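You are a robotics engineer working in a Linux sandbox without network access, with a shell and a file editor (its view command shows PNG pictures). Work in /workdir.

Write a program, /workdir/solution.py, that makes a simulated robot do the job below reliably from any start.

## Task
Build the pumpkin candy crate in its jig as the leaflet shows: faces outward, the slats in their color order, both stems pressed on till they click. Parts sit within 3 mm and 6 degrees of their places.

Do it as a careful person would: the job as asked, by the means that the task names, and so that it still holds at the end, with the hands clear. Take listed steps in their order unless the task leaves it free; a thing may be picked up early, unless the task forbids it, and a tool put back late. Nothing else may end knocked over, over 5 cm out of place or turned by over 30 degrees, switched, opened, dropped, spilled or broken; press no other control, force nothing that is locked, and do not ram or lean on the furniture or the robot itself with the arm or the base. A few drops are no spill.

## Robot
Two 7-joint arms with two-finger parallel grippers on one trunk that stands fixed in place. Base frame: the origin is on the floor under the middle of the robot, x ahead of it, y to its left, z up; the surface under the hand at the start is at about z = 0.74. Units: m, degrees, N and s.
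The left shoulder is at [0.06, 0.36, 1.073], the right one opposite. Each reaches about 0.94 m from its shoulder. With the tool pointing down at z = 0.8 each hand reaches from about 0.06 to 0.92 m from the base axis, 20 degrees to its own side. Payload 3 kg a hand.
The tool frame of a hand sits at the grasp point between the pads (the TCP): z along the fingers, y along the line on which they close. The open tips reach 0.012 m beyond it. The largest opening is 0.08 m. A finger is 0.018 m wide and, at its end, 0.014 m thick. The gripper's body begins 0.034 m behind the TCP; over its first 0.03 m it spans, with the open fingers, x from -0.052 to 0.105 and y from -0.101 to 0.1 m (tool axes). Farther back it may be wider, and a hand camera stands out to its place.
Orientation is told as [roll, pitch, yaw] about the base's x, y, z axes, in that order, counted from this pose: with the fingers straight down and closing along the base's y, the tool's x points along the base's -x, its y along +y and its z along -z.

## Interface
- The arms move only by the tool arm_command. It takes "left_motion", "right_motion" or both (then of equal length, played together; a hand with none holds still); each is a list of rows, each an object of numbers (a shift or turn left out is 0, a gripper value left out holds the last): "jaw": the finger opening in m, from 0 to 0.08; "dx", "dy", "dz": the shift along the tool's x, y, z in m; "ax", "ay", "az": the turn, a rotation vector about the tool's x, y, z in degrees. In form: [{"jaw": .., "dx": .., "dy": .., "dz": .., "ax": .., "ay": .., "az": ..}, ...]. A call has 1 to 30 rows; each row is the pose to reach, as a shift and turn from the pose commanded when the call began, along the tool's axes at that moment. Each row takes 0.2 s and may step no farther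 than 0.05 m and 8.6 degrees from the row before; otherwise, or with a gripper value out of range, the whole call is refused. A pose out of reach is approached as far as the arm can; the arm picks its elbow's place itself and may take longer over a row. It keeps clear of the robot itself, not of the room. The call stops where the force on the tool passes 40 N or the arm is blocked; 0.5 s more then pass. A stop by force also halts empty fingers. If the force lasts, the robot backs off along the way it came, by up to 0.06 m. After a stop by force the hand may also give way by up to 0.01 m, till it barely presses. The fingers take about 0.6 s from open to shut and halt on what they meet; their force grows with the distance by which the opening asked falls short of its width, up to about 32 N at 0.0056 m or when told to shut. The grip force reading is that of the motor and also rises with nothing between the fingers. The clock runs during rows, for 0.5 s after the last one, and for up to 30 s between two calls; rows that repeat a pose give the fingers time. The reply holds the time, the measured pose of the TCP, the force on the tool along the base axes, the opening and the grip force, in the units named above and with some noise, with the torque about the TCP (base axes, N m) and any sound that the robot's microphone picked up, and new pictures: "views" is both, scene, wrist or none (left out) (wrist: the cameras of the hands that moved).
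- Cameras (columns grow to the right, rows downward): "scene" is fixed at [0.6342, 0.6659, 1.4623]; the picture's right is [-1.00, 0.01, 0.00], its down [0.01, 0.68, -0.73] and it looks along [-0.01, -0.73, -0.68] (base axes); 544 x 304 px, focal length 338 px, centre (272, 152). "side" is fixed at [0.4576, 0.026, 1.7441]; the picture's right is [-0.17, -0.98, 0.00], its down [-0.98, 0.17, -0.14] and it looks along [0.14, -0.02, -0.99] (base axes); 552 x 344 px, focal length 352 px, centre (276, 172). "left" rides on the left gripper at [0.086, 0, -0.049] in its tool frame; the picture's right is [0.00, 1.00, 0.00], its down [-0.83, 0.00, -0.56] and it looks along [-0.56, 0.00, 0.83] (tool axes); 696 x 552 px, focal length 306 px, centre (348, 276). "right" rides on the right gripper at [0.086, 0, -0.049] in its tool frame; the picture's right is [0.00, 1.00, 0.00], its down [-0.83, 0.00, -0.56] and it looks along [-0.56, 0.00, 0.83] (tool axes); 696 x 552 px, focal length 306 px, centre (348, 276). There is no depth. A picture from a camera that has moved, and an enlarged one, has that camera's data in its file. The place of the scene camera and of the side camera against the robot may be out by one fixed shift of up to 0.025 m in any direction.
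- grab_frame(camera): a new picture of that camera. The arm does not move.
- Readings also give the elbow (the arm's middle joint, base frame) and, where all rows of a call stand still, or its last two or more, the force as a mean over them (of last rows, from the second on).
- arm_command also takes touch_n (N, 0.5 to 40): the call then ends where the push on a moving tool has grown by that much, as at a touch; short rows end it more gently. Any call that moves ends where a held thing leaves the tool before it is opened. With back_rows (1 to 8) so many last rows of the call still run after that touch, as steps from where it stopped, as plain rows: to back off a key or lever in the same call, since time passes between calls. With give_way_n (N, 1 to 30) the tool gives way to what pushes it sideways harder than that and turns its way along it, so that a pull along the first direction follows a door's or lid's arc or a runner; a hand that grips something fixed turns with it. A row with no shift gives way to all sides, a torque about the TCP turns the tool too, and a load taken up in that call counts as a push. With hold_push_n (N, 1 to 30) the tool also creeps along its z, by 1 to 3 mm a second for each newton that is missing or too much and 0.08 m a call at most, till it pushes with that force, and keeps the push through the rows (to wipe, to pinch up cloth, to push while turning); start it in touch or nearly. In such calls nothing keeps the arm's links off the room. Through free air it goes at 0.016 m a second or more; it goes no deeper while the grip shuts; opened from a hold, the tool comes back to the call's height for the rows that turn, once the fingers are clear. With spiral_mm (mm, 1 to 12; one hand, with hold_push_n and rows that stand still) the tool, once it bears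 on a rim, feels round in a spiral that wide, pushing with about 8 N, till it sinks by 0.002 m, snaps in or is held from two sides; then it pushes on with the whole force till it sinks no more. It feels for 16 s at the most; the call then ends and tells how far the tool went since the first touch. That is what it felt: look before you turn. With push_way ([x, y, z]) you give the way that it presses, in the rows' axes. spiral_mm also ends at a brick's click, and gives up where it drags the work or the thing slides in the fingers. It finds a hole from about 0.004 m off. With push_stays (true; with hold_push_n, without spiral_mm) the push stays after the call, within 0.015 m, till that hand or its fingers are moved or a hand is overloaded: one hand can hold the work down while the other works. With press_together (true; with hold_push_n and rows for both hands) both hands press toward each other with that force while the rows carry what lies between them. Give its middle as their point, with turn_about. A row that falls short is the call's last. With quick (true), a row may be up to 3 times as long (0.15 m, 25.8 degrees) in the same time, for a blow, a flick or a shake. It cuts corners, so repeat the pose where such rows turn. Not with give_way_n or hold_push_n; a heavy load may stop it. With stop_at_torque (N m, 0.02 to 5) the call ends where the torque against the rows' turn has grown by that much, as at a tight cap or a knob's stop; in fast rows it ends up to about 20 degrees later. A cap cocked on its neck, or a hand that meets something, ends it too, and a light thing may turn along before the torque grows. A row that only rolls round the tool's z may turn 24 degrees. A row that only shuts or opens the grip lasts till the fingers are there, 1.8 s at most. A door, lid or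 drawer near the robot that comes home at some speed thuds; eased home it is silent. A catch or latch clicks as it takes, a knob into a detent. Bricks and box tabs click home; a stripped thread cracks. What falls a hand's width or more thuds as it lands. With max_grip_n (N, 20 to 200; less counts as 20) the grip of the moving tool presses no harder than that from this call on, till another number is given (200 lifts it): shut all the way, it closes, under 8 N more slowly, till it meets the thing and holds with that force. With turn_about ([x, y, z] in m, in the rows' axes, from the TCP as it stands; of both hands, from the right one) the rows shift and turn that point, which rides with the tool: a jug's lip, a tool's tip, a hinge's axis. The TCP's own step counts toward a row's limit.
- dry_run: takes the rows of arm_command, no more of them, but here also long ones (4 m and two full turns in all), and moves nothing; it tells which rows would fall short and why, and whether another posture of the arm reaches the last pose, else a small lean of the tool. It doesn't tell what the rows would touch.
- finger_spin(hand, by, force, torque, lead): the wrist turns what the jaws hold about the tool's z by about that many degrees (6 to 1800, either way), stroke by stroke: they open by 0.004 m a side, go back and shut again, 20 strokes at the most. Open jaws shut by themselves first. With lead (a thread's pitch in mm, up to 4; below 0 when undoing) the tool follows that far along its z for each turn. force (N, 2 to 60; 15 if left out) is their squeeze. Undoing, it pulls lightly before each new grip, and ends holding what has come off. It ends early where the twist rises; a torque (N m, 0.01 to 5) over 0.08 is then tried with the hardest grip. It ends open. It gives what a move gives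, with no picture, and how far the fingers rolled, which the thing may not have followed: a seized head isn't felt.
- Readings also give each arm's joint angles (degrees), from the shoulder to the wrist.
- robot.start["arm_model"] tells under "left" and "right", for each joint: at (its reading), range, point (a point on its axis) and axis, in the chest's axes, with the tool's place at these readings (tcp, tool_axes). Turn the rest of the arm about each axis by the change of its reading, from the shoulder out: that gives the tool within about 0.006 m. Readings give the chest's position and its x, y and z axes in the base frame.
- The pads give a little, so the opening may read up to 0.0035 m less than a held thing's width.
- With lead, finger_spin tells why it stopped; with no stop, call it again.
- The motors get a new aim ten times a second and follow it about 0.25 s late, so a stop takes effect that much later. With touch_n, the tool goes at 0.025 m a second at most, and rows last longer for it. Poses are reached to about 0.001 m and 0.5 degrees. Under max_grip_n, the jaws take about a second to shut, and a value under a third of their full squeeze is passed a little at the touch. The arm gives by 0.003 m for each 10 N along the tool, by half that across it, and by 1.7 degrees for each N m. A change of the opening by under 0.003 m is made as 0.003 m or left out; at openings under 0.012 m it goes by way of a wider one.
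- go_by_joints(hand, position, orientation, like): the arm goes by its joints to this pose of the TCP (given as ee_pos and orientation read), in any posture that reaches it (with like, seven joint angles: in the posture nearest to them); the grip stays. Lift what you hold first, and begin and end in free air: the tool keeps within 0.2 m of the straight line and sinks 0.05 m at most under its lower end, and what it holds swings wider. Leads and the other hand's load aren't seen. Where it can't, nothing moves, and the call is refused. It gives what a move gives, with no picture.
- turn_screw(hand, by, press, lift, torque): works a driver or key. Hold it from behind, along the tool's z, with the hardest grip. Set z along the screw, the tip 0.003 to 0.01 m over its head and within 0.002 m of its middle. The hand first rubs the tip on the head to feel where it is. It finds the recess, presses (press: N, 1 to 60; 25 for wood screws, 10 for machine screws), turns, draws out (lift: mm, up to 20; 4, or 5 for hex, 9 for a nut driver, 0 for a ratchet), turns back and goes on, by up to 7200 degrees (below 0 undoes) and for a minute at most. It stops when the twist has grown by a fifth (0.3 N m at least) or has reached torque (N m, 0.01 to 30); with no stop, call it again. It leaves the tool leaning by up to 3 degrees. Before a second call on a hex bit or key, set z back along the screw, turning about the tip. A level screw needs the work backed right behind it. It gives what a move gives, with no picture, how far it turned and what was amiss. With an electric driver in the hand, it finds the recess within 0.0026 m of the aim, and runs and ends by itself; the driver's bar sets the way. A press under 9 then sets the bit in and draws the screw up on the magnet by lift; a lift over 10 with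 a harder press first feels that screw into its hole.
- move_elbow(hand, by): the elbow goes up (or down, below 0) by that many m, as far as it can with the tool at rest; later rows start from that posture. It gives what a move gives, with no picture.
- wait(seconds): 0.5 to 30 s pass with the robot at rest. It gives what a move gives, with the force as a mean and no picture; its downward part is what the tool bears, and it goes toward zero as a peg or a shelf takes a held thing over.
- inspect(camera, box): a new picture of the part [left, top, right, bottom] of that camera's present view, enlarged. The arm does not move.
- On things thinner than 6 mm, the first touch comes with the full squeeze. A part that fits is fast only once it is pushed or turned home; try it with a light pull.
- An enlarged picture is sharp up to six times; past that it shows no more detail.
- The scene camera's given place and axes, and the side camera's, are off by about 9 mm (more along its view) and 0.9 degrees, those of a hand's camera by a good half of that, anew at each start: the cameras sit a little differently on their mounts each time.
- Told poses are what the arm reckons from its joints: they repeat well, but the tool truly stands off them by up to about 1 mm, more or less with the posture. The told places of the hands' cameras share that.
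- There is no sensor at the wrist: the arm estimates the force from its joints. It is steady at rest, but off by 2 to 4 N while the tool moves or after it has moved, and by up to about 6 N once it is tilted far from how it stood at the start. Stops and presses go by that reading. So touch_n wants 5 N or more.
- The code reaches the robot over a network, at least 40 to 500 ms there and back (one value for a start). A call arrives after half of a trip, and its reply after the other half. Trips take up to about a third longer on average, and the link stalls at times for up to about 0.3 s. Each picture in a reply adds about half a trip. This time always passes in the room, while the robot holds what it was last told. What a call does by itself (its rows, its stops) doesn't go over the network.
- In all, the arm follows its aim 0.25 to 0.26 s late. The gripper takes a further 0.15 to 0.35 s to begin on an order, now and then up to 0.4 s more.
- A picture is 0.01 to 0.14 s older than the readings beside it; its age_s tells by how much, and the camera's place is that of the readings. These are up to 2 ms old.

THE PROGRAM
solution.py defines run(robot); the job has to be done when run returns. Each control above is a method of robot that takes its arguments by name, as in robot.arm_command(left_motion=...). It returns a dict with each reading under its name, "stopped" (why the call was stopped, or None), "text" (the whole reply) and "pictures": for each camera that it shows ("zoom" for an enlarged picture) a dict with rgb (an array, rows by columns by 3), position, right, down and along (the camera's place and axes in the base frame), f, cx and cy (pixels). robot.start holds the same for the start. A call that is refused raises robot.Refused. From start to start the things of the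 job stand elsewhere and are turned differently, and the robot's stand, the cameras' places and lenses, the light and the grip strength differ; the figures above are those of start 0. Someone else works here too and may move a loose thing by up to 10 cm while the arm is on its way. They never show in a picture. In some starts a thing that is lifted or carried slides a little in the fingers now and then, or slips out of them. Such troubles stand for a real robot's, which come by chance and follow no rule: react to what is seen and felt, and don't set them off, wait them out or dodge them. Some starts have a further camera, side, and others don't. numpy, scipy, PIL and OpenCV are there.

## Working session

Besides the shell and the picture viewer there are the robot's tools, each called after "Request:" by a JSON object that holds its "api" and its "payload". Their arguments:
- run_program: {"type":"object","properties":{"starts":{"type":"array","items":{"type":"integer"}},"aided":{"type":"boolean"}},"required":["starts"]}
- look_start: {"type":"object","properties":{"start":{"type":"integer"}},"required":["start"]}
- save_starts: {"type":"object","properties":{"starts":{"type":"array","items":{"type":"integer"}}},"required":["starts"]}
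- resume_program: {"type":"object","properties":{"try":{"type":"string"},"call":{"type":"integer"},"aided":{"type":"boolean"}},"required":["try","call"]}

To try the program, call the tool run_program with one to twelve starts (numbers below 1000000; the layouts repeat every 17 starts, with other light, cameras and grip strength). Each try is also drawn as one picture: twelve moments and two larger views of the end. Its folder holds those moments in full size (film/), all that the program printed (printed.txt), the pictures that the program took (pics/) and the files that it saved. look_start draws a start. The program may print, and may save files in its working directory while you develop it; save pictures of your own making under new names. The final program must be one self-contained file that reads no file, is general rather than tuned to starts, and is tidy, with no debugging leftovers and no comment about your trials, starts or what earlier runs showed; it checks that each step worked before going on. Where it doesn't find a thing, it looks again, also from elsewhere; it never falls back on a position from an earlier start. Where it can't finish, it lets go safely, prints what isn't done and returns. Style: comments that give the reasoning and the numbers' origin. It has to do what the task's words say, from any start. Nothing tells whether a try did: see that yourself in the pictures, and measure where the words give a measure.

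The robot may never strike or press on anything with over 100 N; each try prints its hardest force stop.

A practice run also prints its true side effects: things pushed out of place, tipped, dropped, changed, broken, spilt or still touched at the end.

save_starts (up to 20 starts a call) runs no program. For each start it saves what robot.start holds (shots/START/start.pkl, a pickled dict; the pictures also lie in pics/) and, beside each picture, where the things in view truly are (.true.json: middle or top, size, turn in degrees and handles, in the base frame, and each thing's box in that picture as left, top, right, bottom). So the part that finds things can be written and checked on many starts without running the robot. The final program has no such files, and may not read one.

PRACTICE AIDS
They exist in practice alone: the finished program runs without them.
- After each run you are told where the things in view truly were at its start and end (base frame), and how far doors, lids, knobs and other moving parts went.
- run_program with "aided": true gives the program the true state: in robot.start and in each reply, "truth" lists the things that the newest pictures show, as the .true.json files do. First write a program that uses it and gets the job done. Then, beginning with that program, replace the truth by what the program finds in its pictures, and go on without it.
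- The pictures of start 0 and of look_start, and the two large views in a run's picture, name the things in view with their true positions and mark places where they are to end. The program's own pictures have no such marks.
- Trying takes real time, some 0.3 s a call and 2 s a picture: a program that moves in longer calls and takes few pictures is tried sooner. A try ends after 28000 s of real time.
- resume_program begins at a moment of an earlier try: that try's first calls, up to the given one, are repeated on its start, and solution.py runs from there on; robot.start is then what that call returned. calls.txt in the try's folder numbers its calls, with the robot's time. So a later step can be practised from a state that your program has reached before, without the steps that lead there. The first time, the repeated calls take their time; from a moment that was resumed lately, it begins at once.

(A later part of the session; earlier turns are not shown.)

```bash
cd /workdir && ls -la . src dev && wc -l src/*.py
```

```text
.:
total 104
drwxr-xr-x  9 agent agent  4096 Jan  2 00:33 .
drwxr-xr-x 22 root  root   4096 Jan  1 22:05 ..
drwxr-xr-x  2 agent agent  4096 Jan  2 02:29 dev
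drwxr-xr-x  3 agent agent  4096 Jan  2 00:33 old
drwxr-xr-x  2 agent agent  4096 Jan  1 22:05 pics
drwxr-xr-x 33 agent agent  4096 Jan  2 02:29 runs
drwxr-xr-x 19 agent agent  4096 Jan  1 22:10 shots
-rw-r--r--  1 agent agent 60632 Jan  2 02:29 solution.py
drwxr-xr-x  2 agent agent  4096 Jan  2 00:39 src
drwxr-xr-x  3 agent agent  4096 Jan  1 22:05 start0

dev:
total 88
drwxr-xr-x 2 agent agent 4096 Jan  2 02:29 .
drwxr-xr-x 9 agent agent 4096 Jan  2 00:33 ..
-rwxr-xr-x 1 agent agent  190 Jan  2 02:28 brief.sh
-rwxr-xr-x 1 agent agent  194 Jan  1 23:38 build.sh
-rw-r--r-- 1 agent agent 5256 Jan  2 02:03 dbg.py
-rw-r--r-- 1 agent agent  368 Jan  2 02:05 ed.py
-rw-r--r-- 1 agent agent 5085 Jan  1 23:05 exp7.py
-rw-r--r-- 1 agent agent 1138 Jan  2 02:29 exp_hand.py
-rw-r--r-- 1 agent agent 3119 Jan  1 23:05 head0.py
-rw-r--r-- 1 agent agent 2688 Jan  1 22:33 lib0.py
-rw-r--r-- 1 agent agent 1826 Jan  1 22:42 m1.py
-rw-r--r-- 1 agent agent 2011 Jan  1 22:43 m2.py
-rw-r--r-- 1 agent agent  522 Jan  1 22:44 m3.py
-rw-r--r-- 1 agent agent  390 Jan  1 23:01 m4.py
-rw-r--r-- 1 agent agent  863 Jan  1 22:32 mont.py
-rw-r--r-- 1 agent agent 1916 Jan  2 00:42 off.py
-rw-r--r-- 1 agent agent 1192 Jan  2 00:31 stems.pkl
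-rw-r--r-- 1 agent agent 8745 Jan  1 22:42 vis0.py

src:
total 76
drwxr-xr-x 2 agent agent  4096 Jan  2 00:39 .
drwxr-xr-x 9 agent agent  4096 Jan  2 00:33 ..
-rw-r--r-- 1 agent agent  6908 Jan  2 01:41 a_geometry.py
-rw-r--r-- 1 agent agent  7184 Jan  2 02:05 b_model.py
-rw-r--r-- 1 agent agent 11646 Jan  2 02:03 c_vision.py
-rw-r--r-- 1 agent agent  7517 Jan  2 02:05 d_arm.py
-rw-r--r-- 1 agent agent  4538 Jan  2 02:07 e_plan.py
-rw-r--r-- 1 agent agent 21701 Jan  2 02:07 f_job.py
  183 src/a_geometry.py
  131 src/b_model.py
  214 src/c_vision.py
  140 src/d_arm.py
   98 src/e_plan.py
  416 src/f_job.py
 1182 total
```

```bash
cd /workdir && cat src/a_geometry.py src/b_model.py
```

```text
"""Builds the pumpkin candy crate in its jig.

The program keeps a model of the kit and fits its edges to the hand cameras' pictures. Each part
is picked by whichever hand and grip has room, lined up over its seat under both cameras, lowered,
and looked at again before the next one is begun.

Lengths are in mm and angles in degrees. Places are in the kit's frame: its origin is the middle
of the crate floor's top, y runs along the floor toward the slat rails, and z is up.
"""
from dataclasses import dataclass, replace
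from functools import cache
from itertools import product

import cv2
import numpy as np
from scipy.ndimage import gaussian_filter1d
from scipy.spatial import ConvexHull
from scipy.spatial.transform import Rotation

RNG = np.random.default_rng(0)


class Trouble(Exception):
    """A step did not come out as it should."""


# ---------------------------------------------------------------- poses and shapes

def pose(x=0.0, y=0.0, z=0.0, roll=0.0, pitch=0.0, yaw=0.0):
    T = np.eye(4)
    T[:3, :3] = Rotation.from_euler('xyz', [roll, pitch, yaw], degrees=True).as_matrix()
    T[:3, 3] = x, y, z
    return T


def nudge(v):
    """The pose (or poses) of a shift followed by a rotation vector."""
    v = np.asarray(v, float)
    T = np.tile(np.eye(4), v.shape[:-1] + (1, 1))
    T[..., :3, :3] = Rotation.from_rotvec(v[..., 3:], degrees=True).as_matrix()
    T[..., :3, 3] = v[..., :3]
    return T


def offset(A, B):
    """The shift and rotation vector that lead from pose A to pose B, in A's axes."""
    D = inv(A) @ B
    return np.r_[D[:3, 3], Rotation.from_matrix(D[:3, :3]).as_rotvec(degrees=True)]


def apart(A, B):
    """The distance and the angle between two poses."""
    return np.linalg.norm(offset(A, B).reshape(2, 3), axis=1)


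def raised(T, height):
    T = T.copy()
    T[2, 3] += height
    return T


def backed(T, distance):
    """The tool's pose drawn back as steeply upward as it can go with a part between its fingers."""
    way = np.array([0, 0, 1]) - T[2, 1] * T[:3, 1]
    return pose(*distance * way / np.linalg.norm(way)) @ T


def put(T, X):
    return np.asarray(X) @ T[:3, :3].T + T[:3, 3]


def spread(poses, X):
    """The points as each of the poses puts them."""
    return np.einsum('nij,kj->nki', poses[:, :3, :3], X) + poses[:, None, :3, 3]


inv = np.linalg.inv


class Shape:
    """A solid made of convex pieces, each given by its corners, with a point on every mm of its edges."""

    def __init__(self, *pieces, paint=-np.inf):
        self.paint, self.planes, rows = paint, [], []  # below the height of its paint it is bare
        for corners in pieces:
            hull = ConvexHull(corners)
            self.planes.append(np.unique(hull.equations.round(5), axis=0))
            for i, k in product(range(len(hull.simplices)), range(3)):
                j = hull.neighbors[i, k]
                sides = hull.equations[[i, j], :3]
                if i < j and sides[0] @ sides[1] < 0.9999:
                    a, b = corners[np.delete(hull.simplices[i], k)]
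                    n = int(np.ceil(np.linalg.norm(b - a)))
                    rows += [np.r_[a + (s + 0.5) / n * (b - a), (b - a) / n, sides.ravel()] for s in range(n)]
        rows = np.array(rows)
        X, _, n1, n2 = np.split(rows, 4, axis=1)
        # Where two pieces meet flush, the solid goes on past one face only: that is no edge.
        inside = [self.distance(X + 0.3 * way) < 0 for way in (n1 - n2, n2 - n1, n1 + n2)]
        seam = (inside[0] ^ inside[1]) & ~inside[2]
        # Facets of a round surface meet at under 30 degrees; they show only as its outline.
        sharp = (n1 * n2).sum(1) < 0.85
        self.sharp = sharp[~(seam & sharp)]
        self.points, self.steps, self.n1, self.n2 = np.split(rows[~(seam & sharp)], 4, axis=1)
        self.corners = np.vstack(pieces)
        self.low, self.high = self.corners.min(0), self.corners.max(0)

    def extremes(self, n):
        """So many of its painted points, each as far as can be from those before."""
        X = self.points[self.points[:, 2] >= self.paint]
        chosen, gaps = [], np.full(len(X), np.inf)
        for _ in range(n):
            chosen.append(X[gaps.argmax()])
            gaps = np.minimum(gaps, np.linalg.norm(X - chosen[-1], axis=1))
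        return np.array(chosen)

    def distance(self, X):
        """At least how far the points are outside the solid; below 0 inside."""
        return np.min([(X @ P[:, :3].T + P[:, 3]).max(1) for P in self.planes], axis=0)

    def meets(self, eye, X, swell):
        """At what fraction of the way from the eye to each point the solid, swollen by so much, is first met."""
        first = np.full(len(X), np.inf)
        for P in self.planes:
            a = P[:, :3] @ eye + P[:, 3] - swell
            rate = (X - eye) @ P[:, :3].T + 1e-9
            enters = np.where(rate < 0, -a / rate, 0).max(1).clip(0)
            leaves = np.where(rate > 0, -a / rate, np.inf).min(1)
            first = np.where(enters < leaves, np.minimum(first, enters), first)
        return first


def box(*sizes):
    """Corners of a box; each size is a (from, to) pair, or a length about the origin."""
    return np.array(list(product(*[(-v / 2, v / 2) if np.isscalar(v) else v for v in sizes])), float)


def slab(outline, y0, y1):
    return np.array([(x, y, z) for x, z in outline for y in (y0, y1)], float)


def lathe(*rings):
    a = np.radians(np.arange(0, 360, 15))
    return np.vstack([np.c_[r * np.cos(a), r * np.sin(a), np.full(len(a), z)] for r, z in rings])


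def mirrored(outline):
    return outline + [(-x, z) for x, z in outline]


class Body:
    """A frame, with or without a shape, that may ride on another one."""

    def __init__(self, T, shape=None, parent=None):
        self.T, self.shape, self.parent, self.tint = T, shape, parent, None

    @property
    def world(self):
        return self.T if self.parent is None else self.parent.world @ self.T

    def ride_on(self, parent):
        self.T, self.parent = self.world if parent is None else inv(parent.world) @ self.world, parent

    def meets(self, eye, X, swell=0.0):
        back = inv(self.world)
        return self.shape.meets(put(back, eye), put(back, X), swell)


def clearance(these, those, enough=30.0):
    """The narrowest gap between two sets of bodies. Convex solids first meet at an edge of one of them."""
    gap = enough
    for a, b in product(these, those):
        D = inv(b.world) @ a.world
        for T, probe, solid in ((D, a.shape, b.shape), (inv(D), b.shape, a.shape)):
            C = put(T, probe.corners)
            if np.maximum(C.min(0) - solid.high, solid.low - C.max(0)).max() > gap:
                break
            X = put(T, probe.points[::3])
            X = X[np.maximum(X - solid.high, solid.low - X).max(1) < gap]
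            if len(X):
                gap = min(gap, solid.distance(X).min())
    return gap


# ---------------------------------------------------------------- the kit and the hands
# Sizes are measured from calibrated close-up pictures, to about 0.3 mm where parts mate.

DOWN = pose(pitch=180)  # the tool with its fingers straight down, closing along y
BOARD_Z, TABLE_Z = -20, -29
AHEAD = np.array([750, 0, 769])  # in the robot's frame: amid its work space, as high as the floor's top

# The floor has a mortise for each end and a slot for each divider: (y, half width, half length).
HOLES = [(-82, 10.5, 30.5), (-24, 3.4, 25.4), (24, 3.4, 25.4), (82, 10.5, 30.5)]
BRIDGES = np.reshape([-105] + [y + s * w for y, w, _ in HOLES for s in (-1, 1)] + [105], (-1, 2))
FLOOR = Shape(*[box(124, span, (-20, 0)) for span in BRIDGES],
              *[box(sorted((s * l, s * 62)), (y - w, y + w), (-20, 0)) for y, w, l in HOLES for s in (-1, 1)])
BOARD = Shape(box((-210, 110), 660, (TABLE_Z, BOARD_Z)))
RACK = Shape(box((-209, 83), (-304.5, -160.5), (BOARD_Z, -2)))
CLEATS = Shape(box(153, 164, (BOARD_Z, -8)), box(86, 239, (BOARD_Z, -8)))
RAILS = Shape(*[box((-196, 56), (y - 9, y + 9), (BOARD_Z, -7)) for y in (179, 291)])
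RESTS = Shape(*[box((-172, -140), (y - 7, y + 7), (BOARD_Z, -3)) for y in (-50, 50)],
              *[box((-167, -143), (y - 12, y + 12), (BOARD_Z, -7)) for y in (-122, 122)])
CRATE = Shape(box(150, 184, (0, 112)))  # the room that the finished crate takes up
TABLE = Shape(box((-330, 400), 1400, (TABLE_Z - 30, TABLE_Z)))

# An end stands on its shoulder with its face toward +y. Its back has two grooves for the slats
# and a notch for the dowel, all 9 deep; its top has the stem's hole.
PUMPKIN = [(58, 0), (69, 26), (73.4, 39.5), (74.8, 54), (72.8, 70), (67.5, 82.5), (59.7, 93.8), (51.4, 101),
           (44.6, 106), (34, 110), (20, 112), (6.4, 112)]
END = Shape(slab(mirrored(PUMPKIN), -1, 10), box(60, 20, (-15, 0)), box(12.8, (-10, -1), (0, 98.5)),
            *[slab([(s * x, z) for x, z in piece], -10, -1) for s in (-1, 1)
              for piece in (PUMPKIN[:8] + [(51.4, 0)], PUMPKIN[8:] + [(6.4, 0), (44.6, 0)])])
STEM_HOLE = pose(0, 4.5, 112)
SLAT = Shape(np.vstack([box(160, 6, 24), box(158, 4, 26)]))
DIVIDER = Shape(slab(mirrored([(42.5, 0), (42.5, 63), (35.5, 70)]), -3, 3), box(50, 6, (-15, 0)))
DOWEL = Shape(lathe((5, -80), (6, -79), (6, 79), (5, 80))[:, [2, 1, 0]])
STEM = Shape(lathe((2.2, -10), (3, -9), (3, 0)), lathe((13, 0), (13, 3), (8.5, 6)),
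             lathe((8.5, 6), (7.5, 26), (6, 28)), paint=-0.1)
LYING = pose(z=13.3, pitch=-103)  # a stem at rest on the rims of its flange and top

# The paints and woods, as the logarithms of red over green and of blue over green.
TINTS = {'end': (0.64, -0.62), 'divider': (0.17, -0.24), 'dowel': (0.25, -0.41), 'stem': (-0.18, -0.5),
         'black slat': (0.14, -0.15), 'green slat': (-0.15, -0.52), 'purple slat': (0.31, 0.26)}

# The hand in its tool frame: the palm, one finger, and what rides on the palm and behind it.
PALM = Shape(box(38, 202, (-105, -35)))
FINGER = Shape(np.vstack([box(18, (0, 14), (11, 12)), box(21, (0, 25), (-35, -20))]))
WRIST = Shape(box((-52, -19), 32, (-80, -45)),
              slab([(71, -63), (97, -50), (109, -69), (85, -82)], -15, 15),
              slab([(19, -93), (19, -101), (80, -69), (80, -77)], -6, 6),
              lathe((31, -92), (31, -108)), lathe((44, -108), (60, -125), (60, -260)))
MOUNT = pose(86, 0, -49, roll=-34.2, yaw=90)  # the hand camera, before it is calibrated


@dataclass(eq=False)
class Grip:
    """A way to hold a part: the tool's pose on it, the width between the pads, and how unwelcome it is."""
    T: np.ndarray
    width: float
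    cost: float = 0.0


def grips(width, spots, tilts, frame=np.eye(4)):
    """Grips that close along the frame's y at the (x, z, cost) spots, with the camera on either side."""
    return [Grip(frame @ pose(x, 0, z, pitch=tilt) @ pose(yaw=yaw) @ DOWN, width, cost + 0.1 * abs(tilt))
            for (x, z, cost), tilt, yaw in product(spots, tilts, (0, 180))]


def stem_grips(yaw):
    """Grips on a lying stem that close at an angle to its girth. It is stubby enough for the pads to span it."""
    frame = inv(LYING) @ pose(-10, yaw=yaw)
    y = put(inv(frame), STEM.corners)[:, 1]
    frame, cost = frame @ pose(y=(y.min() + y.max()) / 2), abs(yaw) / 15
    by_the_tips = [grips(np.ptp(y), [(x, 16.5, cost + 4)], [7.5 * x], frame) for x in (-6, 6)]  # for a far reach
    return sum(by_the_tips, grips(np.ptp(y), [(0, z, cost) for z in (13.5, 16.5)], range(-45, 46, 15), frame))


@dataclass
class Kind:
    name: str
    shape: Shape
    grips: list
    turns: list  # the turns after which the part is the same as before
    axis: int = None  # of a round part


HALF_TURN = [pose(), pose(yaw=180)]
TILTS = (0, -10, 10, -20, 20, -30, 30)
KINDS = {kind.name: kind for kind in (
    Kind('end', END, grips(20, [(0, 89, 0), (0, 93, 2), (0, 99, 5)], TILTS + (-40, 40)), [pose()]),
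    # The hand follows a slat down between the ends only if its camera hangs out over one of them.
    Kind('slat', SLAT, grips(6, [(x, z, x / 20 + z - 9) for x in (0, 20, 32, 41, 47) for z in (9, 12)], range(-20, 21, 5)),
         HALF_TURN + [pose(roll=180), pose(pitch=180)]),
    # The palm cannot sink below the ends' tops, so a divider is held by its rim.
    Kind('divider', DIVIDER, grips(6, [(x, 73, x / 20) for x in (0, 12, 22)], TILTS[:5]), HALF_TURN),
    Kind('dowel', DOWEL, grips(12, [(x, 1, x / 10) for x in (0, 25)], TILTS), HALF_TURN, 0),
    # A hand that leans on a lying stem can stand it up; any other grip only serves to lay it elsewhere.
    Kind('stem', STEM, grips(23, [(0, 21, 0)], TILTS[:3]) + grips(25, [(-6, 17, 0)], (-58, -66))
         + [grip for yaw in range(-75, 91, 15) for grip in stem_grips(yaw)],
         [pose(yaw=a) for a in range(0, 360, 30)], 2))}


RACK_PLAY = (1, 1, 0.3, 0.5, 0.5, 1)
LOOSE_PLAY = (1.5, 1.5, 1.5, 3, 3, 3)


class Part(Body):
    def __init__(self, kind, T):
        super().__init__(T, KINDS[kind].shape)
        self.kind, self.lost = KINDS[kind], T is None
        self.middle = self.shape.extremes(60).mean(0)
        self.failed = []  # the tool's poses at which the fingers did not get hold of it
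        self.play = LOOSE_PLAY if self.lost else RACK_PLAY
        self.call(kind)

    def call(self, name):
        self.name, self.tint = name, TINTS.get(name)

    def level(self):
        """Rolls the model of a round part about its axis, till its y lies level as its grips expect."""
        k, R = self.kind.axis, self.T[:3, :3]
        if k is not None and abs(R[2, k]) < 0.99:
            y = np.cross((0, 0, 1), R[:, k])
            self.T[:3, :3] = Rotation.align_vectors([R[:, k], y], np.eye(3)[[k, 1]])[0].as_matrix()

    def miss(self, goal):
        """How far the corners that go in first, the lowest ones, are from where they would be at the goal."""
        there = put(goal, self.shape.corners)
        return (put(self.world, self.shape.corners) - there)[there[:, 2] < there[:, 2].min() + 1.5]

    def sits(self, goal):
        """Whether it is at the goal, with something in hand on the task's 3 mm and 6 degrees."""
        return np.abs(self.miss(goal)).max() < 2.5 and apart(self.world, goal)[1] < 5
```

```bash
cd /workdir && cat src/c_vision.py src/d_arm.py src/e_plan.py
```

```text
# ---------------------------------------------------------------- pictures

class View:
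    """A picture, the tool and the mount that carried its camera, and the hands that stood in its way."""

    def __init__(self, picture, tool, mount, hands):
        self.tool, self.mount, self.hands, self.rgb = tool, mount, hands, picture['rgb']
        self.f, self.centre = picture['f'], np.array([picture['cx'], picture['cy']]) - 0.5
        self.size = np.array(self.rgb.shape[1::-1])
        # In logarithms an edge is as strong in shade as in light; the 25 keeps dark grain down.
        self.image = np.log(self.rgb.astype(np.float32) + 25)

    @property
    def eye(self):
        return put(self.tool.world, self.mount.T[:3, 3])

    def pixels(self, X, frame=np.eye(4)):
        c = put(inv(self.tool.world @ self.mount.T) @ frame, X)
        return c[..., :2] / np.maximum(c[..., 2:], 1) * self.f + self.centre

    def within(self, uv):
        return ((uv > 4) & (uv < self.size - 5)).all(-1)

    def sees(self, X, scene, owner=None):
        """Which of the points lie in the picture with nothing before them."""
        seen = self.within(self.pixels(X))
        # An edge that rests on another body still shows: it is tested from 3 mm nearer the eye.
        nearer = X + 3 * (self.eye - X) / np.linalg.norm(self.eye - X, axis=1, keepdims=True)
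        for body in scene + self.hands:
            tested, swell = (X, -0.2) if body is owner else (nearer, 0.3)
            seen[seen] = body.meets(self.eye, tested[seen], swell) >= 1
        return seen

    def outline(self, body, scene):
        """Points every 5 pixels on the body's visible edges, their pixels, outward normals and weights."""
        shape, W = body.shape, body.world
        to_eye = put(inv(W), self.eye) - shape.points
        front1, front2 = (shape.n1 * to_eye).sum(1) > 0, (shape.n2 * to_eye).sum(1) > 0
        i = np.flatnonzero((front1 ^ front2) | (front1 & shape.sharp))
        uv = self.pixels(shape.points[i], W)
        along = self.pixels(shape.points[i] + shape.steps[i], W) - uv
        length = np.linalg.norm(along, axis=1) + 1e-9
        k = np.flatnonzero(np.diff(np.cumsum(length * self.within(uv)) // 5, prepend=0))
        k = k[self.sees(put(W, shape.points[i[k]]), scene, body)]
        i, uv, normal = i[k], uv[k], (along / length[:, None])[k] @ [[0, 1], [-1, 0]]
        outward = self.pixels(shape.points[i] + shape.n1[i] + shape.n2[i], W) - uv
        normal[(normal * outward).sum(1) < 0] *= -1
        # A crease between two faces of one colour shows less surely than the outline does.
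        return shape.points[i], uv, normal, np.where((front1 ^ front2)[i], 1.0, 0.5)


def sample(image, uv):
    """The image's values at any array of pixel places."""
    flat = np.float32(uv).reshape(-1, 1, 2)
    values = [cv2.remap(image, flat[i:i + 30000], None, cv2.INTER_LINEAR, borderMode=cv2.BORDER_REPLICATE)
              for i in range(0, len(flat), 30000)]
    return np.concatenate(values).reshape(uv.shape[:-1] + image.shape[2:])


def likeness(colour, tint):
    """How well colours (as logarithms) match a tint, from 0 to 1. Shade and gloss make a tint paler."""
    chroma = colour[..., ::2] - colour[..., 1:2]
    depth = (chroma @ tint / np.dot(tint, tint)).clip(0.6, 1.4)
    return np.exp(-0.5 * ((chroma - depth[..., None] * tint) ** 2).sum(-1) / 0.1 ** 2)


class Edges:
    """The edges that the model predicts in some views, each with the contrast found across it.

    The contrast is sampled so many mm to either side, in at most 12 units of at least a pixel.
    """

    def __init__(self, pairs, scene, span):
        self.groups, rows, weights, owned = [], [], [], []
        self.places = np.arange(-12, 12.1, 0.5)
        for view, body in pairs:
            X, uv, normal, weight = view.outline(body, scene)
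            if len(X) > 3:
                unit = max(1.0, span / 12 * view.f / np.median(np.linalg.norm(put(body.world, X) - view.eye, axis=1)))
                image = view.image if unit < 1.5 else cv2.GaussianBlur(view.image, (0, 0), unit / 2)
                line = uv[:, None] + unit * self.places[:, None] * normal[:, None]
                along = unit * (normal @ [[0, 1], [-1, 0]])[:, None]
                colour = np.mean([sample(image, line + k * along) for k in range(-2, 3)], axis=0)
                rows.append(2 * np.linalg.norm(gaussian_filter1d(colour, 1.6, axis=1, order=1), axis=2))
                # An edge counts fully only where the body's own colour lies just inside it.
                inside = colour[:, (np.arange(len(self.places)) - 4).clip(0)]
                owned.append(np.ones_like(rows[-1]) if body.tint is None else 0.15 + 0.85 * likeness(inside, body.tint))
                owned[-1][X[:, 2] < body.shape.paint] = 1
                weights.append(weight)
                self.groups.append((view, body, X, uv, normal / unit))
        if not rows:
            raise Trouble('nothing of it is in view')
        self.contrast, self.weight = np.vstack(rows), np.concatenate(weights)
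        self.merit = np.vstack(owned) * self.contrast / (self.contrast + 0.08)  # wood grain stays under 0.08
        self.peak = np.pad((np.diff(self.contrast)[:, :-1] > 0) & (np.diff(self.contrast)[:, 1:] <= 0), ((0, 0), (1, 1)))

    def moved(self):
        """How far each edge has moved across itself since it was sampled."""
        return np.concatenate([((view.pixels(X, body.world) - uv) * n).sum(1) for view, body, X, uv, n in self.groups])

    def nearest(self, guess, tolerance):
        """The place of the likeliest edge near each guess, and how far to trust it."""
        closeness = np.exp(-0.5 * ((self.places - guess[:, None]) / (1.5 * tolerance)) ** 2)
        row, k = np.arange(len(guess)), (self.peak * self.merit * closeness).argmax(1).clip(1, len(self.places) - 2)
        a, b, c = (self.contrast[row, k + d] for d in (-1, 0, 1))
        found = self.places[k] + 0.25 * np.clip((a - c) / np.minimum(a - 2 * b + c, -1e-9), -1, 1)
        return found, self.merit[row, k] * self.peak[row, k] / (1 + ((found - guess) / tolerance) ** 2) ** 2

    def search(self, slopes, start):
        """The step from the start, in standard deviations, that lays most edges on contrast (cross-entropy search)."""
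        rows = RNG.permutation(len(slopes))[:600]
        weight = self.weight[rows] / self.weight[rows].sum()
        step, cloud = -start, np.eye(len(start))
        for blur in (4, 3, 3, 2, 2, 1.5, 1, 1):
            gain = gaussian_filter1d(self.merit[rows], blur, axis=1)
            gain -= gain.mean(1, keepdims=True)
            gain[:, [0, -1]] = 0
            trials = RNG.multivariate_normal(step, cloud, 1500, method='cholesky')
            at = np.rint(2 * (trials @ slopes[rows].T + 12)).astype(int).clip(0, len(self.places) - 1)
            score = gain[np.arange(len(rows)), at] @ weight - 0.001 * ((start + trials) ** 2).sum(1)
            best = trials[np.argsort(-score)[:60]]
            step, cloud = best.mean(0), 0.3 * cloud + 0.7 * np.atleast_2d(np.cov(best.T))
        return step


def fit(pairs, free, scene, spans):
    """Moves the free frames till the edges of the bodies lie on those in the views paired with them.

    free gives each frame's six standard deviations, in its own axes. There is one pass for each
    span (mm to either side of an edge); a span of 0 only polishes.
    """
    starts = {frame: frame.T for frame in free}
    sigma = np.concatenate(list(free.values()))
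    axes = np.diag(sigma)[sigma > 0]

    def place(q):
        for frame, D in zip(free, nudge((q @ axes).reshape(-1, 6))):
            frame.T = starts[frame] @ D

    q = np.zeros(len(axes))
    for span in spans:
        edges = Edges(pairs, scene, span)
        slopes = []
        for probe in 1e-3 * np.eye(len(q)):
            place(q + probe)
            slopes.append(edges.moved() / 1e-3)
        slopes = np.transpose(slopes)
        step = edges.search(slopes, q) if span else np.zeros(len(q))
        for tolerance in (2, 1.5, 1.2, 1, 0.8):
            found, trust = edges.nearest(slopes @ step, tolerance)
            weighted = slopes.T * (trust * edges.weight)
            step = np.linalg.solve(weighted @ slopes + np.eye(len(q)), weighted @ found - q)
        q = q + step
        place(q)


def support(views, body, scene):
    """How well the pictures bear out the body's edges, from 0 to 1."""
    edges = Edges([(view, body) for view in views], scene, 0)
    return np.average(edges.nearest(np.zeros(len(edges.weight)), 2)[1], weights=edges.weight)


def hunt(score, poses, scatter, rounds):
    """Breeds the best-scoring poses, with ever less scatter, and gives the best of all."""
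    for k in range(rounds):
        best = poses[np.argsort(-score(poses))[:200]]
        poses = np.vstack([best, best.repeat(9, 0) @ nudge(RNG.normal(size=(1800, 6)) * scatter * 0.75 ** k)])
    return poses[score(poses).argmax()]


class Traces:
    """Where a view shows a part's tint that the known scene doesn't explain, on every third pixel."""

    def __init__(self, view, part, scene):
        self.view = view
        uv = np.stack(np.meshgrid(*[np.arange(1, n, 3) for n in view.size]), axis=-1)
        rays = np.dstack([(uv - view.centre) / view.f, np.ones(uv.shape[:2])]) @ (view.tool.world @ view.mount.T)[:3, :3].T
        self.rays = rays / np.linalg.norm(rays, axis=2, keepdims=True)
        bodies = scene + view.hands
        depths = np.array([body.meets(view.eye, view.eye + self.rays.reshape(-1, 3), 1) for body in bodies])
        self.depth = np.float32(depths.min(0).clip(0, 2000).reshape(uv.shape[:2]))
        alike = [body.tint is not None and np.hypot(*np.subtract(body.tint, part.tint)) < 0.2 for body in bodies]
        twins = np.array(alike)[depths.argmin(0)].reshape(uv.shape[:2])
        like = np.float32(likeness(cv2.blur(view.image, (3, 3))[1::3, 1::3], part.tint))
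        # A wide patch of much the same tint, such as the mat, counts for less than a spot of 20 mm.
        around = cv2.GaussianBlur(like, (0, 0), 20 * view.f / np.median(self.depth) / 3)
        self.merit = np.where(cv2.dilate(np.uint8(twins), np.ones((3, 3))), np.float32(-0.1), like - 0.6 * around - 0.25)

    def leads(self, n):
        """So many points on the rays of the likeliest pixels, up to 60 mm before what is known to lie behind."""
        odds = self.merit.clip(0).ravel().astype(float) ** 2 + 1e-9
        k = RNG.choice(len(odds), n, p=odds / odds.sum())
        return self.view.eye + self.rays.reshape(-1, 3)[k] * (self.depth.ravel()[k] - RNG.uniform(0, 60, n))[:, None]

    def score(self, X):
        """The mean merit of each set of points; those that are hidden or out of the picture count against it a little."""
        uv = self.view.pixels(X)
        shown = self.view.within(uv) & (np.linalg.norm(X - self.view.eye, axis=-1) < sample(self.depth, (uv - 1) / 3) + 4)
        return np.where(shown, sample(self.merit, (uv - 1) / 3), -0.05).mean(-1)


def track_down(part, views, scene, allowed):
    """The pose at which the part would best fill its traces in all the views."""
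    traces = [Traces(view, part, scene) for view in views]
    X = 0.97 * (part.shape.extremes(60) - part.middle)

    def score(poses):
        return sum(trace.score(spread(poses, X)) for trace in traces) - 10 * ~allowed(poses[:, :3, 3])

    poses = nudge(np.c_[np.vstack([trace.leads(2000) for trace in traces]), np.zeros((2000 * len(traces), 3))])
    poses[:, :3, :3] = Rotation.random(len(poses), random_state=RNG).as_matrix()
    return hunt(score, poses, np.array([10, 10, 10, 25, 25, 25]), 9) @ pose(*-part.middle)


# ---------------------------------------------------------------- the arms

def hand(tool, opening):
    """The bodies of a hand on this frame: two fingers, the palm, the wrist."""
    return [Body(pose(yaw=yaw) @ pose(y=opening / 2), FINGER, tool) for yaw in (0, 180)] + [
        Body(np.eye(4), shape, tool) for shape in (PALM, WRIST)]


def aimed(target, heading, slope, distance):
    """The tool's pose whose camera looks at the target from so far, toward the heading and down the slope."""
    camera = pose(*target, yaw=heading) @ pose(pitch=slope - 55.8) @ DOWN @ pose(roll=-34.2, yaw=90)
    return camera @ pose(z=-distance) @ inv(MOUNT)


class Arm:
    """One arm with its hand and camera. Every move is reckoned from where the tool was last seen to be."""

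    def __init__(self, robot, side, stand):
        self.robot, self.side, self.stand = robot, side, stand
        self.sign = 1 if side == 'left' else -1
        start = robot.start
        shoulder = np.array(start['chest position']) + start['arm_model'][side]['point'][0] @ np.array(start['chest axes'])
        self.shoulder = 1000 * shoulder - AHEAD
        self.lens, self.mount = start['pictures'][side], Body(MOUNT)
        self.tool, self.load, self.clicks = Body(np.eye(4)), None, 0
        self.note(start)

    def note(self, reply):
        """Takes in a reply's readings. The tool rides on the told pose, offset by what the pictures last showed."""
        told = pose(*(1000 * np.array(reply[self.side + '_ee_pos']) - AHEAD), *reply[self.side + '_orientation']) @ DOWN
        self.tool = Body(self.tool.T, parent=Body(told, parent=self.stand))
        self.opening = 1000 * reply[self.side + '_gripper_width']
        self.force = np.array(reply.get(self.side + '_mean force', reply[self.side + '_contact_force']))
        self.clicks += 'snap' in str(reply.get('heard'))
        if self.load:
            self.load.parent = self.tool

    def hand(self):
        return hand(self.tool, self.opening)

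    def slack(self, T):
        """How much farther the arm could stretch with the tool at T.

        By the arm model the last joint crosses 207 behind the TCP, the wrist lies 88 beside
        that, and the arm is 719 long from shoulder to wrist.
        """
        x, y, z = put(inv(T) @ self.stand.T, self.shoulder)
        return 719 - np.hypot(np.hypot(x, y) - 88, z + 207)

    def lean_and_yaw(self, T):
        """Splits the tool's orientation into a lean off the vertical and a yaw on the last joint's range."""
        x, y, z = T[:3, 2]
        lean = np.array([y, -x, 0]) * np.degrees(np.arctan2(np.hypot(x, y), -z)) / (np.hypot(x, y) + 1e-12)
        level = nudge(np.r_[0, 0, 0, -lean]) @ T @ DOWN
        x, y, _ = T[:3, 3] - put(self.stand.T, self.shoulder)
        # The last joint stands mid-range with the hand turned 45 inward of the arm's heading.
        middle = np.degrees(np.arctan2(y, x)) - 45 * self.sign
        turned = (np.degrees(np.arctan2(level[1, 0], level[0, 0])) - middle + 180) % 360 - 180
        return lean, middle + turned, abs(turned)

    def line(self, A, B, step=40, turn=8):
        """The poses on the straight way from A to B, no more than a step and a turn apart."""
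        a, b = (np.r_[T[:3, 3], lean, yaw] for T in (A, B) for lean, yaw, _ in [self.lean_and_yaw(T)])
        angle = np.linalg.norm((b - a)[3:6]) + abs((b - a)[6])
        n = int(np.ceil(max(np.linalg.norm((b - a)[:3]) / step, angle / turn, 1e-3)))
        return [nudge(v[:6]) @ pose(yaw=v[6]) @ DOWN for v in np.linspace(a, b, n + 1)[1:]]

    def rows(self, start, poses, jaw=None):
        rows = [dict(zip(('dx', 'dy', 'dz', 'ax', 'ay', 'az'), (offset(start, T) / [1e3, 1e3, 1e3, 1, 1, 1]).tolist()))
                for T in poses]
        return {self.side + '_motion': rows if jaw is None else [dict(row, jaw=min(jaw, 80) / 1000) for row in rows]}

    def reaches(self, *poses):
        """Asks the robot whether the arm could pass through these poses in turn."""
        way = [T for A, B in zip((self.tool.world,) + poses, poses) for T in self.line(A, B, 400, 60)]
        return not any('fall short' in key for key in self.robot.dry_run(**self.rows(self.tool.world, way[:30])))

    def follow(self, poses, jaw=None, touch=None):
        """Runs through the poses and lets the arm settle. Tells whether a touch of so many N cut that short."""
        poses = [self.tool.world] + poses + poses[-1:] * 3
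        guard = {'touch_n': touch} if touch else {}
        for i in range(0, len(poses) - 1, 22):  # 22 rows keep a call's turn under half a circle
            reply = self.robot.arm_command(**self.rows(poses[i], poses[i + 1:i + 23], jaw), **guard)
            self.note(reply)
            stopped = reply['stopped'] or ''
            if self.load and ('left the tool' in stopped or self.opening < 2):
                self.load.T = self.load.parent = None
                self.load.lost, self.load = True, None
                raise Trouble('it slipped from the fingers')
            if touch and 'as was asked' in stopped:
                return True
            short = any('out of reach' in key for key in reply) and (apart(self.tool.world, poses[-1]) > 4).any()
            if stopped or short:
                raise Trouble(f'the {self.side} arm did not get there: {stopped or "out of reach"}')
        return False

    def move(self, T, step=20, **options):
        return self.follow(self.line(self.tool.world, T, step), **options)

    def set_jaws(self, opening):
        self.follow([self.tool.world] * 2, jaw=opening)

    def unload(self):
        if self.load:
            self.load.ride_on(None)
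        self.load = None

    def travel(self, goal, obstacles, jaw=None):
        """Goes up, across and down to the goal, no higher than it takes to keep 12 mm from everything."""
        start, ghost = self.tool.world, Body(np.eye(4))
        moving = hand(ghost, max(self.opening, jaw or 0))
        slack = min(3, self.slack(start), self.slack(goal)) - 1
        if self.load:
            moving.append(Body(self.load.T, self.load.shape, ghost))

        def free(T):
            ghost.T = T
            return self.slack(T) > slack and clearance(moving, obstacles, 12) >= 12

        for back, top in product((0, 80, 160), np.arange(min(start[2, 3], goal[2, 3]), 420, 15)):
            corners = [raised(T, max(0, top - T[2, 3])) for T in (start, goal)]
            if back:  # a way round, nearer to the robot
                corners[1:1] = [pose(x=-back) @ T for T in corners]
            legs = list(zip([start] + corners, corners + [goal]))
            if all(map(free, corners)) and all(free(T) for A, B in legs[1:-1] for T in self.line(A, B, 15)):
                step = 20 if self.load else 40
                self.follow([T for A, B in legs for T in self.line(A, B, step)], jaw)
                return
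        raise Trouble(f'there is no free way for the {self.side} hand')

    def picture(self, points, hands):
        """A picture enlarged to the points, up to the six times that stay sharp."""
        whole = View(self.lens, self.tool, self.mount, [])
        uv = whole.pixels(points).clip(0, whole.size)
        size = whole.size * np.clip((np.ptp(uv, axis=0) / whole.size).max(), 1 / 6, 1)
        corner = ((uv.min(0) + uv.max(0) - size) / 2).clip(0, whole.size - size)
        reply = self.robot.inspect(camera=self.side, box=[round(v) for v in np.r_[corner, corner + size]])
        return View(reply['pictures']['zoom'], self.tool, self.mount, hands)


# ---------------------------------------------------------------- choosing a hand and a grip

FINGER_GAP = 7  # on each side of a part, as the fingers go past it


@dataclass(eq=False)
class Seat:
    """Where a part belongs, and some heights above that."""
    where: callable
    clear: float  # from here up it is free of everything
    entry: float  # here it begins to mate
    drops: tuple = (0,)  # here it may be let go, if the hand has no room to follow it all the way
    cost: float = 0.0
    turns: list = None  # in which the part may sit there, if not in all of its own


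@dataclass
class Plan:
    arm: Arm
    grip: Grip
    cost: float
    seat: Seat = None
    turn: np.ndarray = None
    drop: float = 0.0

    def goal(self, height=0.0):
        return raised(self.seat.where() @ self.turn, height)


def strain(arm, T):
    """A cost for working at T: near full stretch, or near the last joint's stops, the arm is less exact."""
    if T[2, 2] > -0.3:
        return np.inf
    slack, turned = min(arm.slack(T), arm.slack(raised(T, 90))), arm.lean_and_yaw(T)[2]
    return np.inf if slack < 2 or turned > 155 else 0.25 * max(0, 30 - slack) + 0.05 * max(0, turned - 110)


class Planner:
    """Finds the cheapest way to move one part among the given bodies. The costs only rank the ways."""

    def __init__(self, part, bodies):
        self.part, self.bodies = part, bodies
        self.grips = [replace(grip, T=turn @ grip.T) for grip, turn in product(part.kind.grips, part.kind.turns)]

    def worth_trying(self, T):
        """A round part can always be met level from its sides. What has failed once is not tried again."""
        level = self.part.kind.axis is None or abs(T[2, 1]) < 0.04
        return level and not any((apart(T, failed) < (8, 20)).all() for failed in self.part.failed)

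    def crowding(self, grip, T):
        """A cost for the lack of room for a hand that takes or leaves the part at T."""
        ghost, bodies, gap = Body(np.eye(4)), self.bodies + [Body(T, self.part.shape)], 5
        moving = hand(ghost, grip.width + 2 * FINGER_GAP)
        for distance in (0, 15, 35, 60, 90):
            ghost.T = backed(T @ grip.T, distance)
            gap = clearance(moving, bodies, gap)
            if gap <= 0:
                return np.inf
        return 1.5 * (5 - gap)

    def takings(self, arms):
        """The plans that only take the part from where it is."""
        grips = [grip for grip in self.grips if self.worth_trying(self.part.world @ grip.T)]
        return [Plan(arm, grip, cost) for arm, grip in product(arms, grips)
                if (cost := grip.cost + strain(arm, self.part.world @ grip.T)) < np.inf]

    def placings(self, plan, seats):
        """The plans that carry this one on to a seat."""
        arm, here = plan.arm, self.part.world @ plan.grip.T
        for seat, turn in [(seat, turn) for seat in seats for turn in seat.turns or self.part.kind.turns]:
            there = seat.where() @ turn @ plan.grip.T
            if (cost := plan.cost + seat.cost + strain(arm, there)) < np.inf:
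                spin = abs(arm.lean_and_yaw(here)[1] - arm.lean_and_yaw(there)[1])
                cost += 0.03 * spin + 0.003 * apart(here, there)[0]
                yield from (Plan(arm, plan.grip, cost + 0.75 * drop, seat, turn, drop) for drop in seat.drops)

    def cheapest(self, plans, taking):
        """The best of the plans, once room and reach are checked. taking gives the cost of taking by a grip."""
        best, limit = None, np.inf
        for plan in sorted(plans, key=lambda plan: plan.cost):
            if plan.cost >= limit:
                break
            here = self.part.world @ plan.grip.T
            cost, way = plan.cost + taking(plan.grip), [] if plan.arm.load else [backed(here, 60), here, raised(here, 40)]
            if cost < limit and plan.seat:
                cost += self.crowding(plan.grip, plan.goal(plan.drop))
                way += [plan.goal(height) @ plan.grip.T for height in (plan.seat.clear + 15, plan.drop)]
            if cost < limit and plan.arm.reaches(*way):
                best, limit = replace(plan, cost=cost), cost
        return best

    def fetch(self, arms, seats=None):
        """The plan to take the part from where it is, and on to one of the seats if any are given."""
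        taking = cache(lambda grip: self.crowding(grip, self.part.world))
        plans = self.takings(arms)
        return self.cheapest([p for plan in plans for p in self.placings(plan, seats)] if seats else plans, taking)
```

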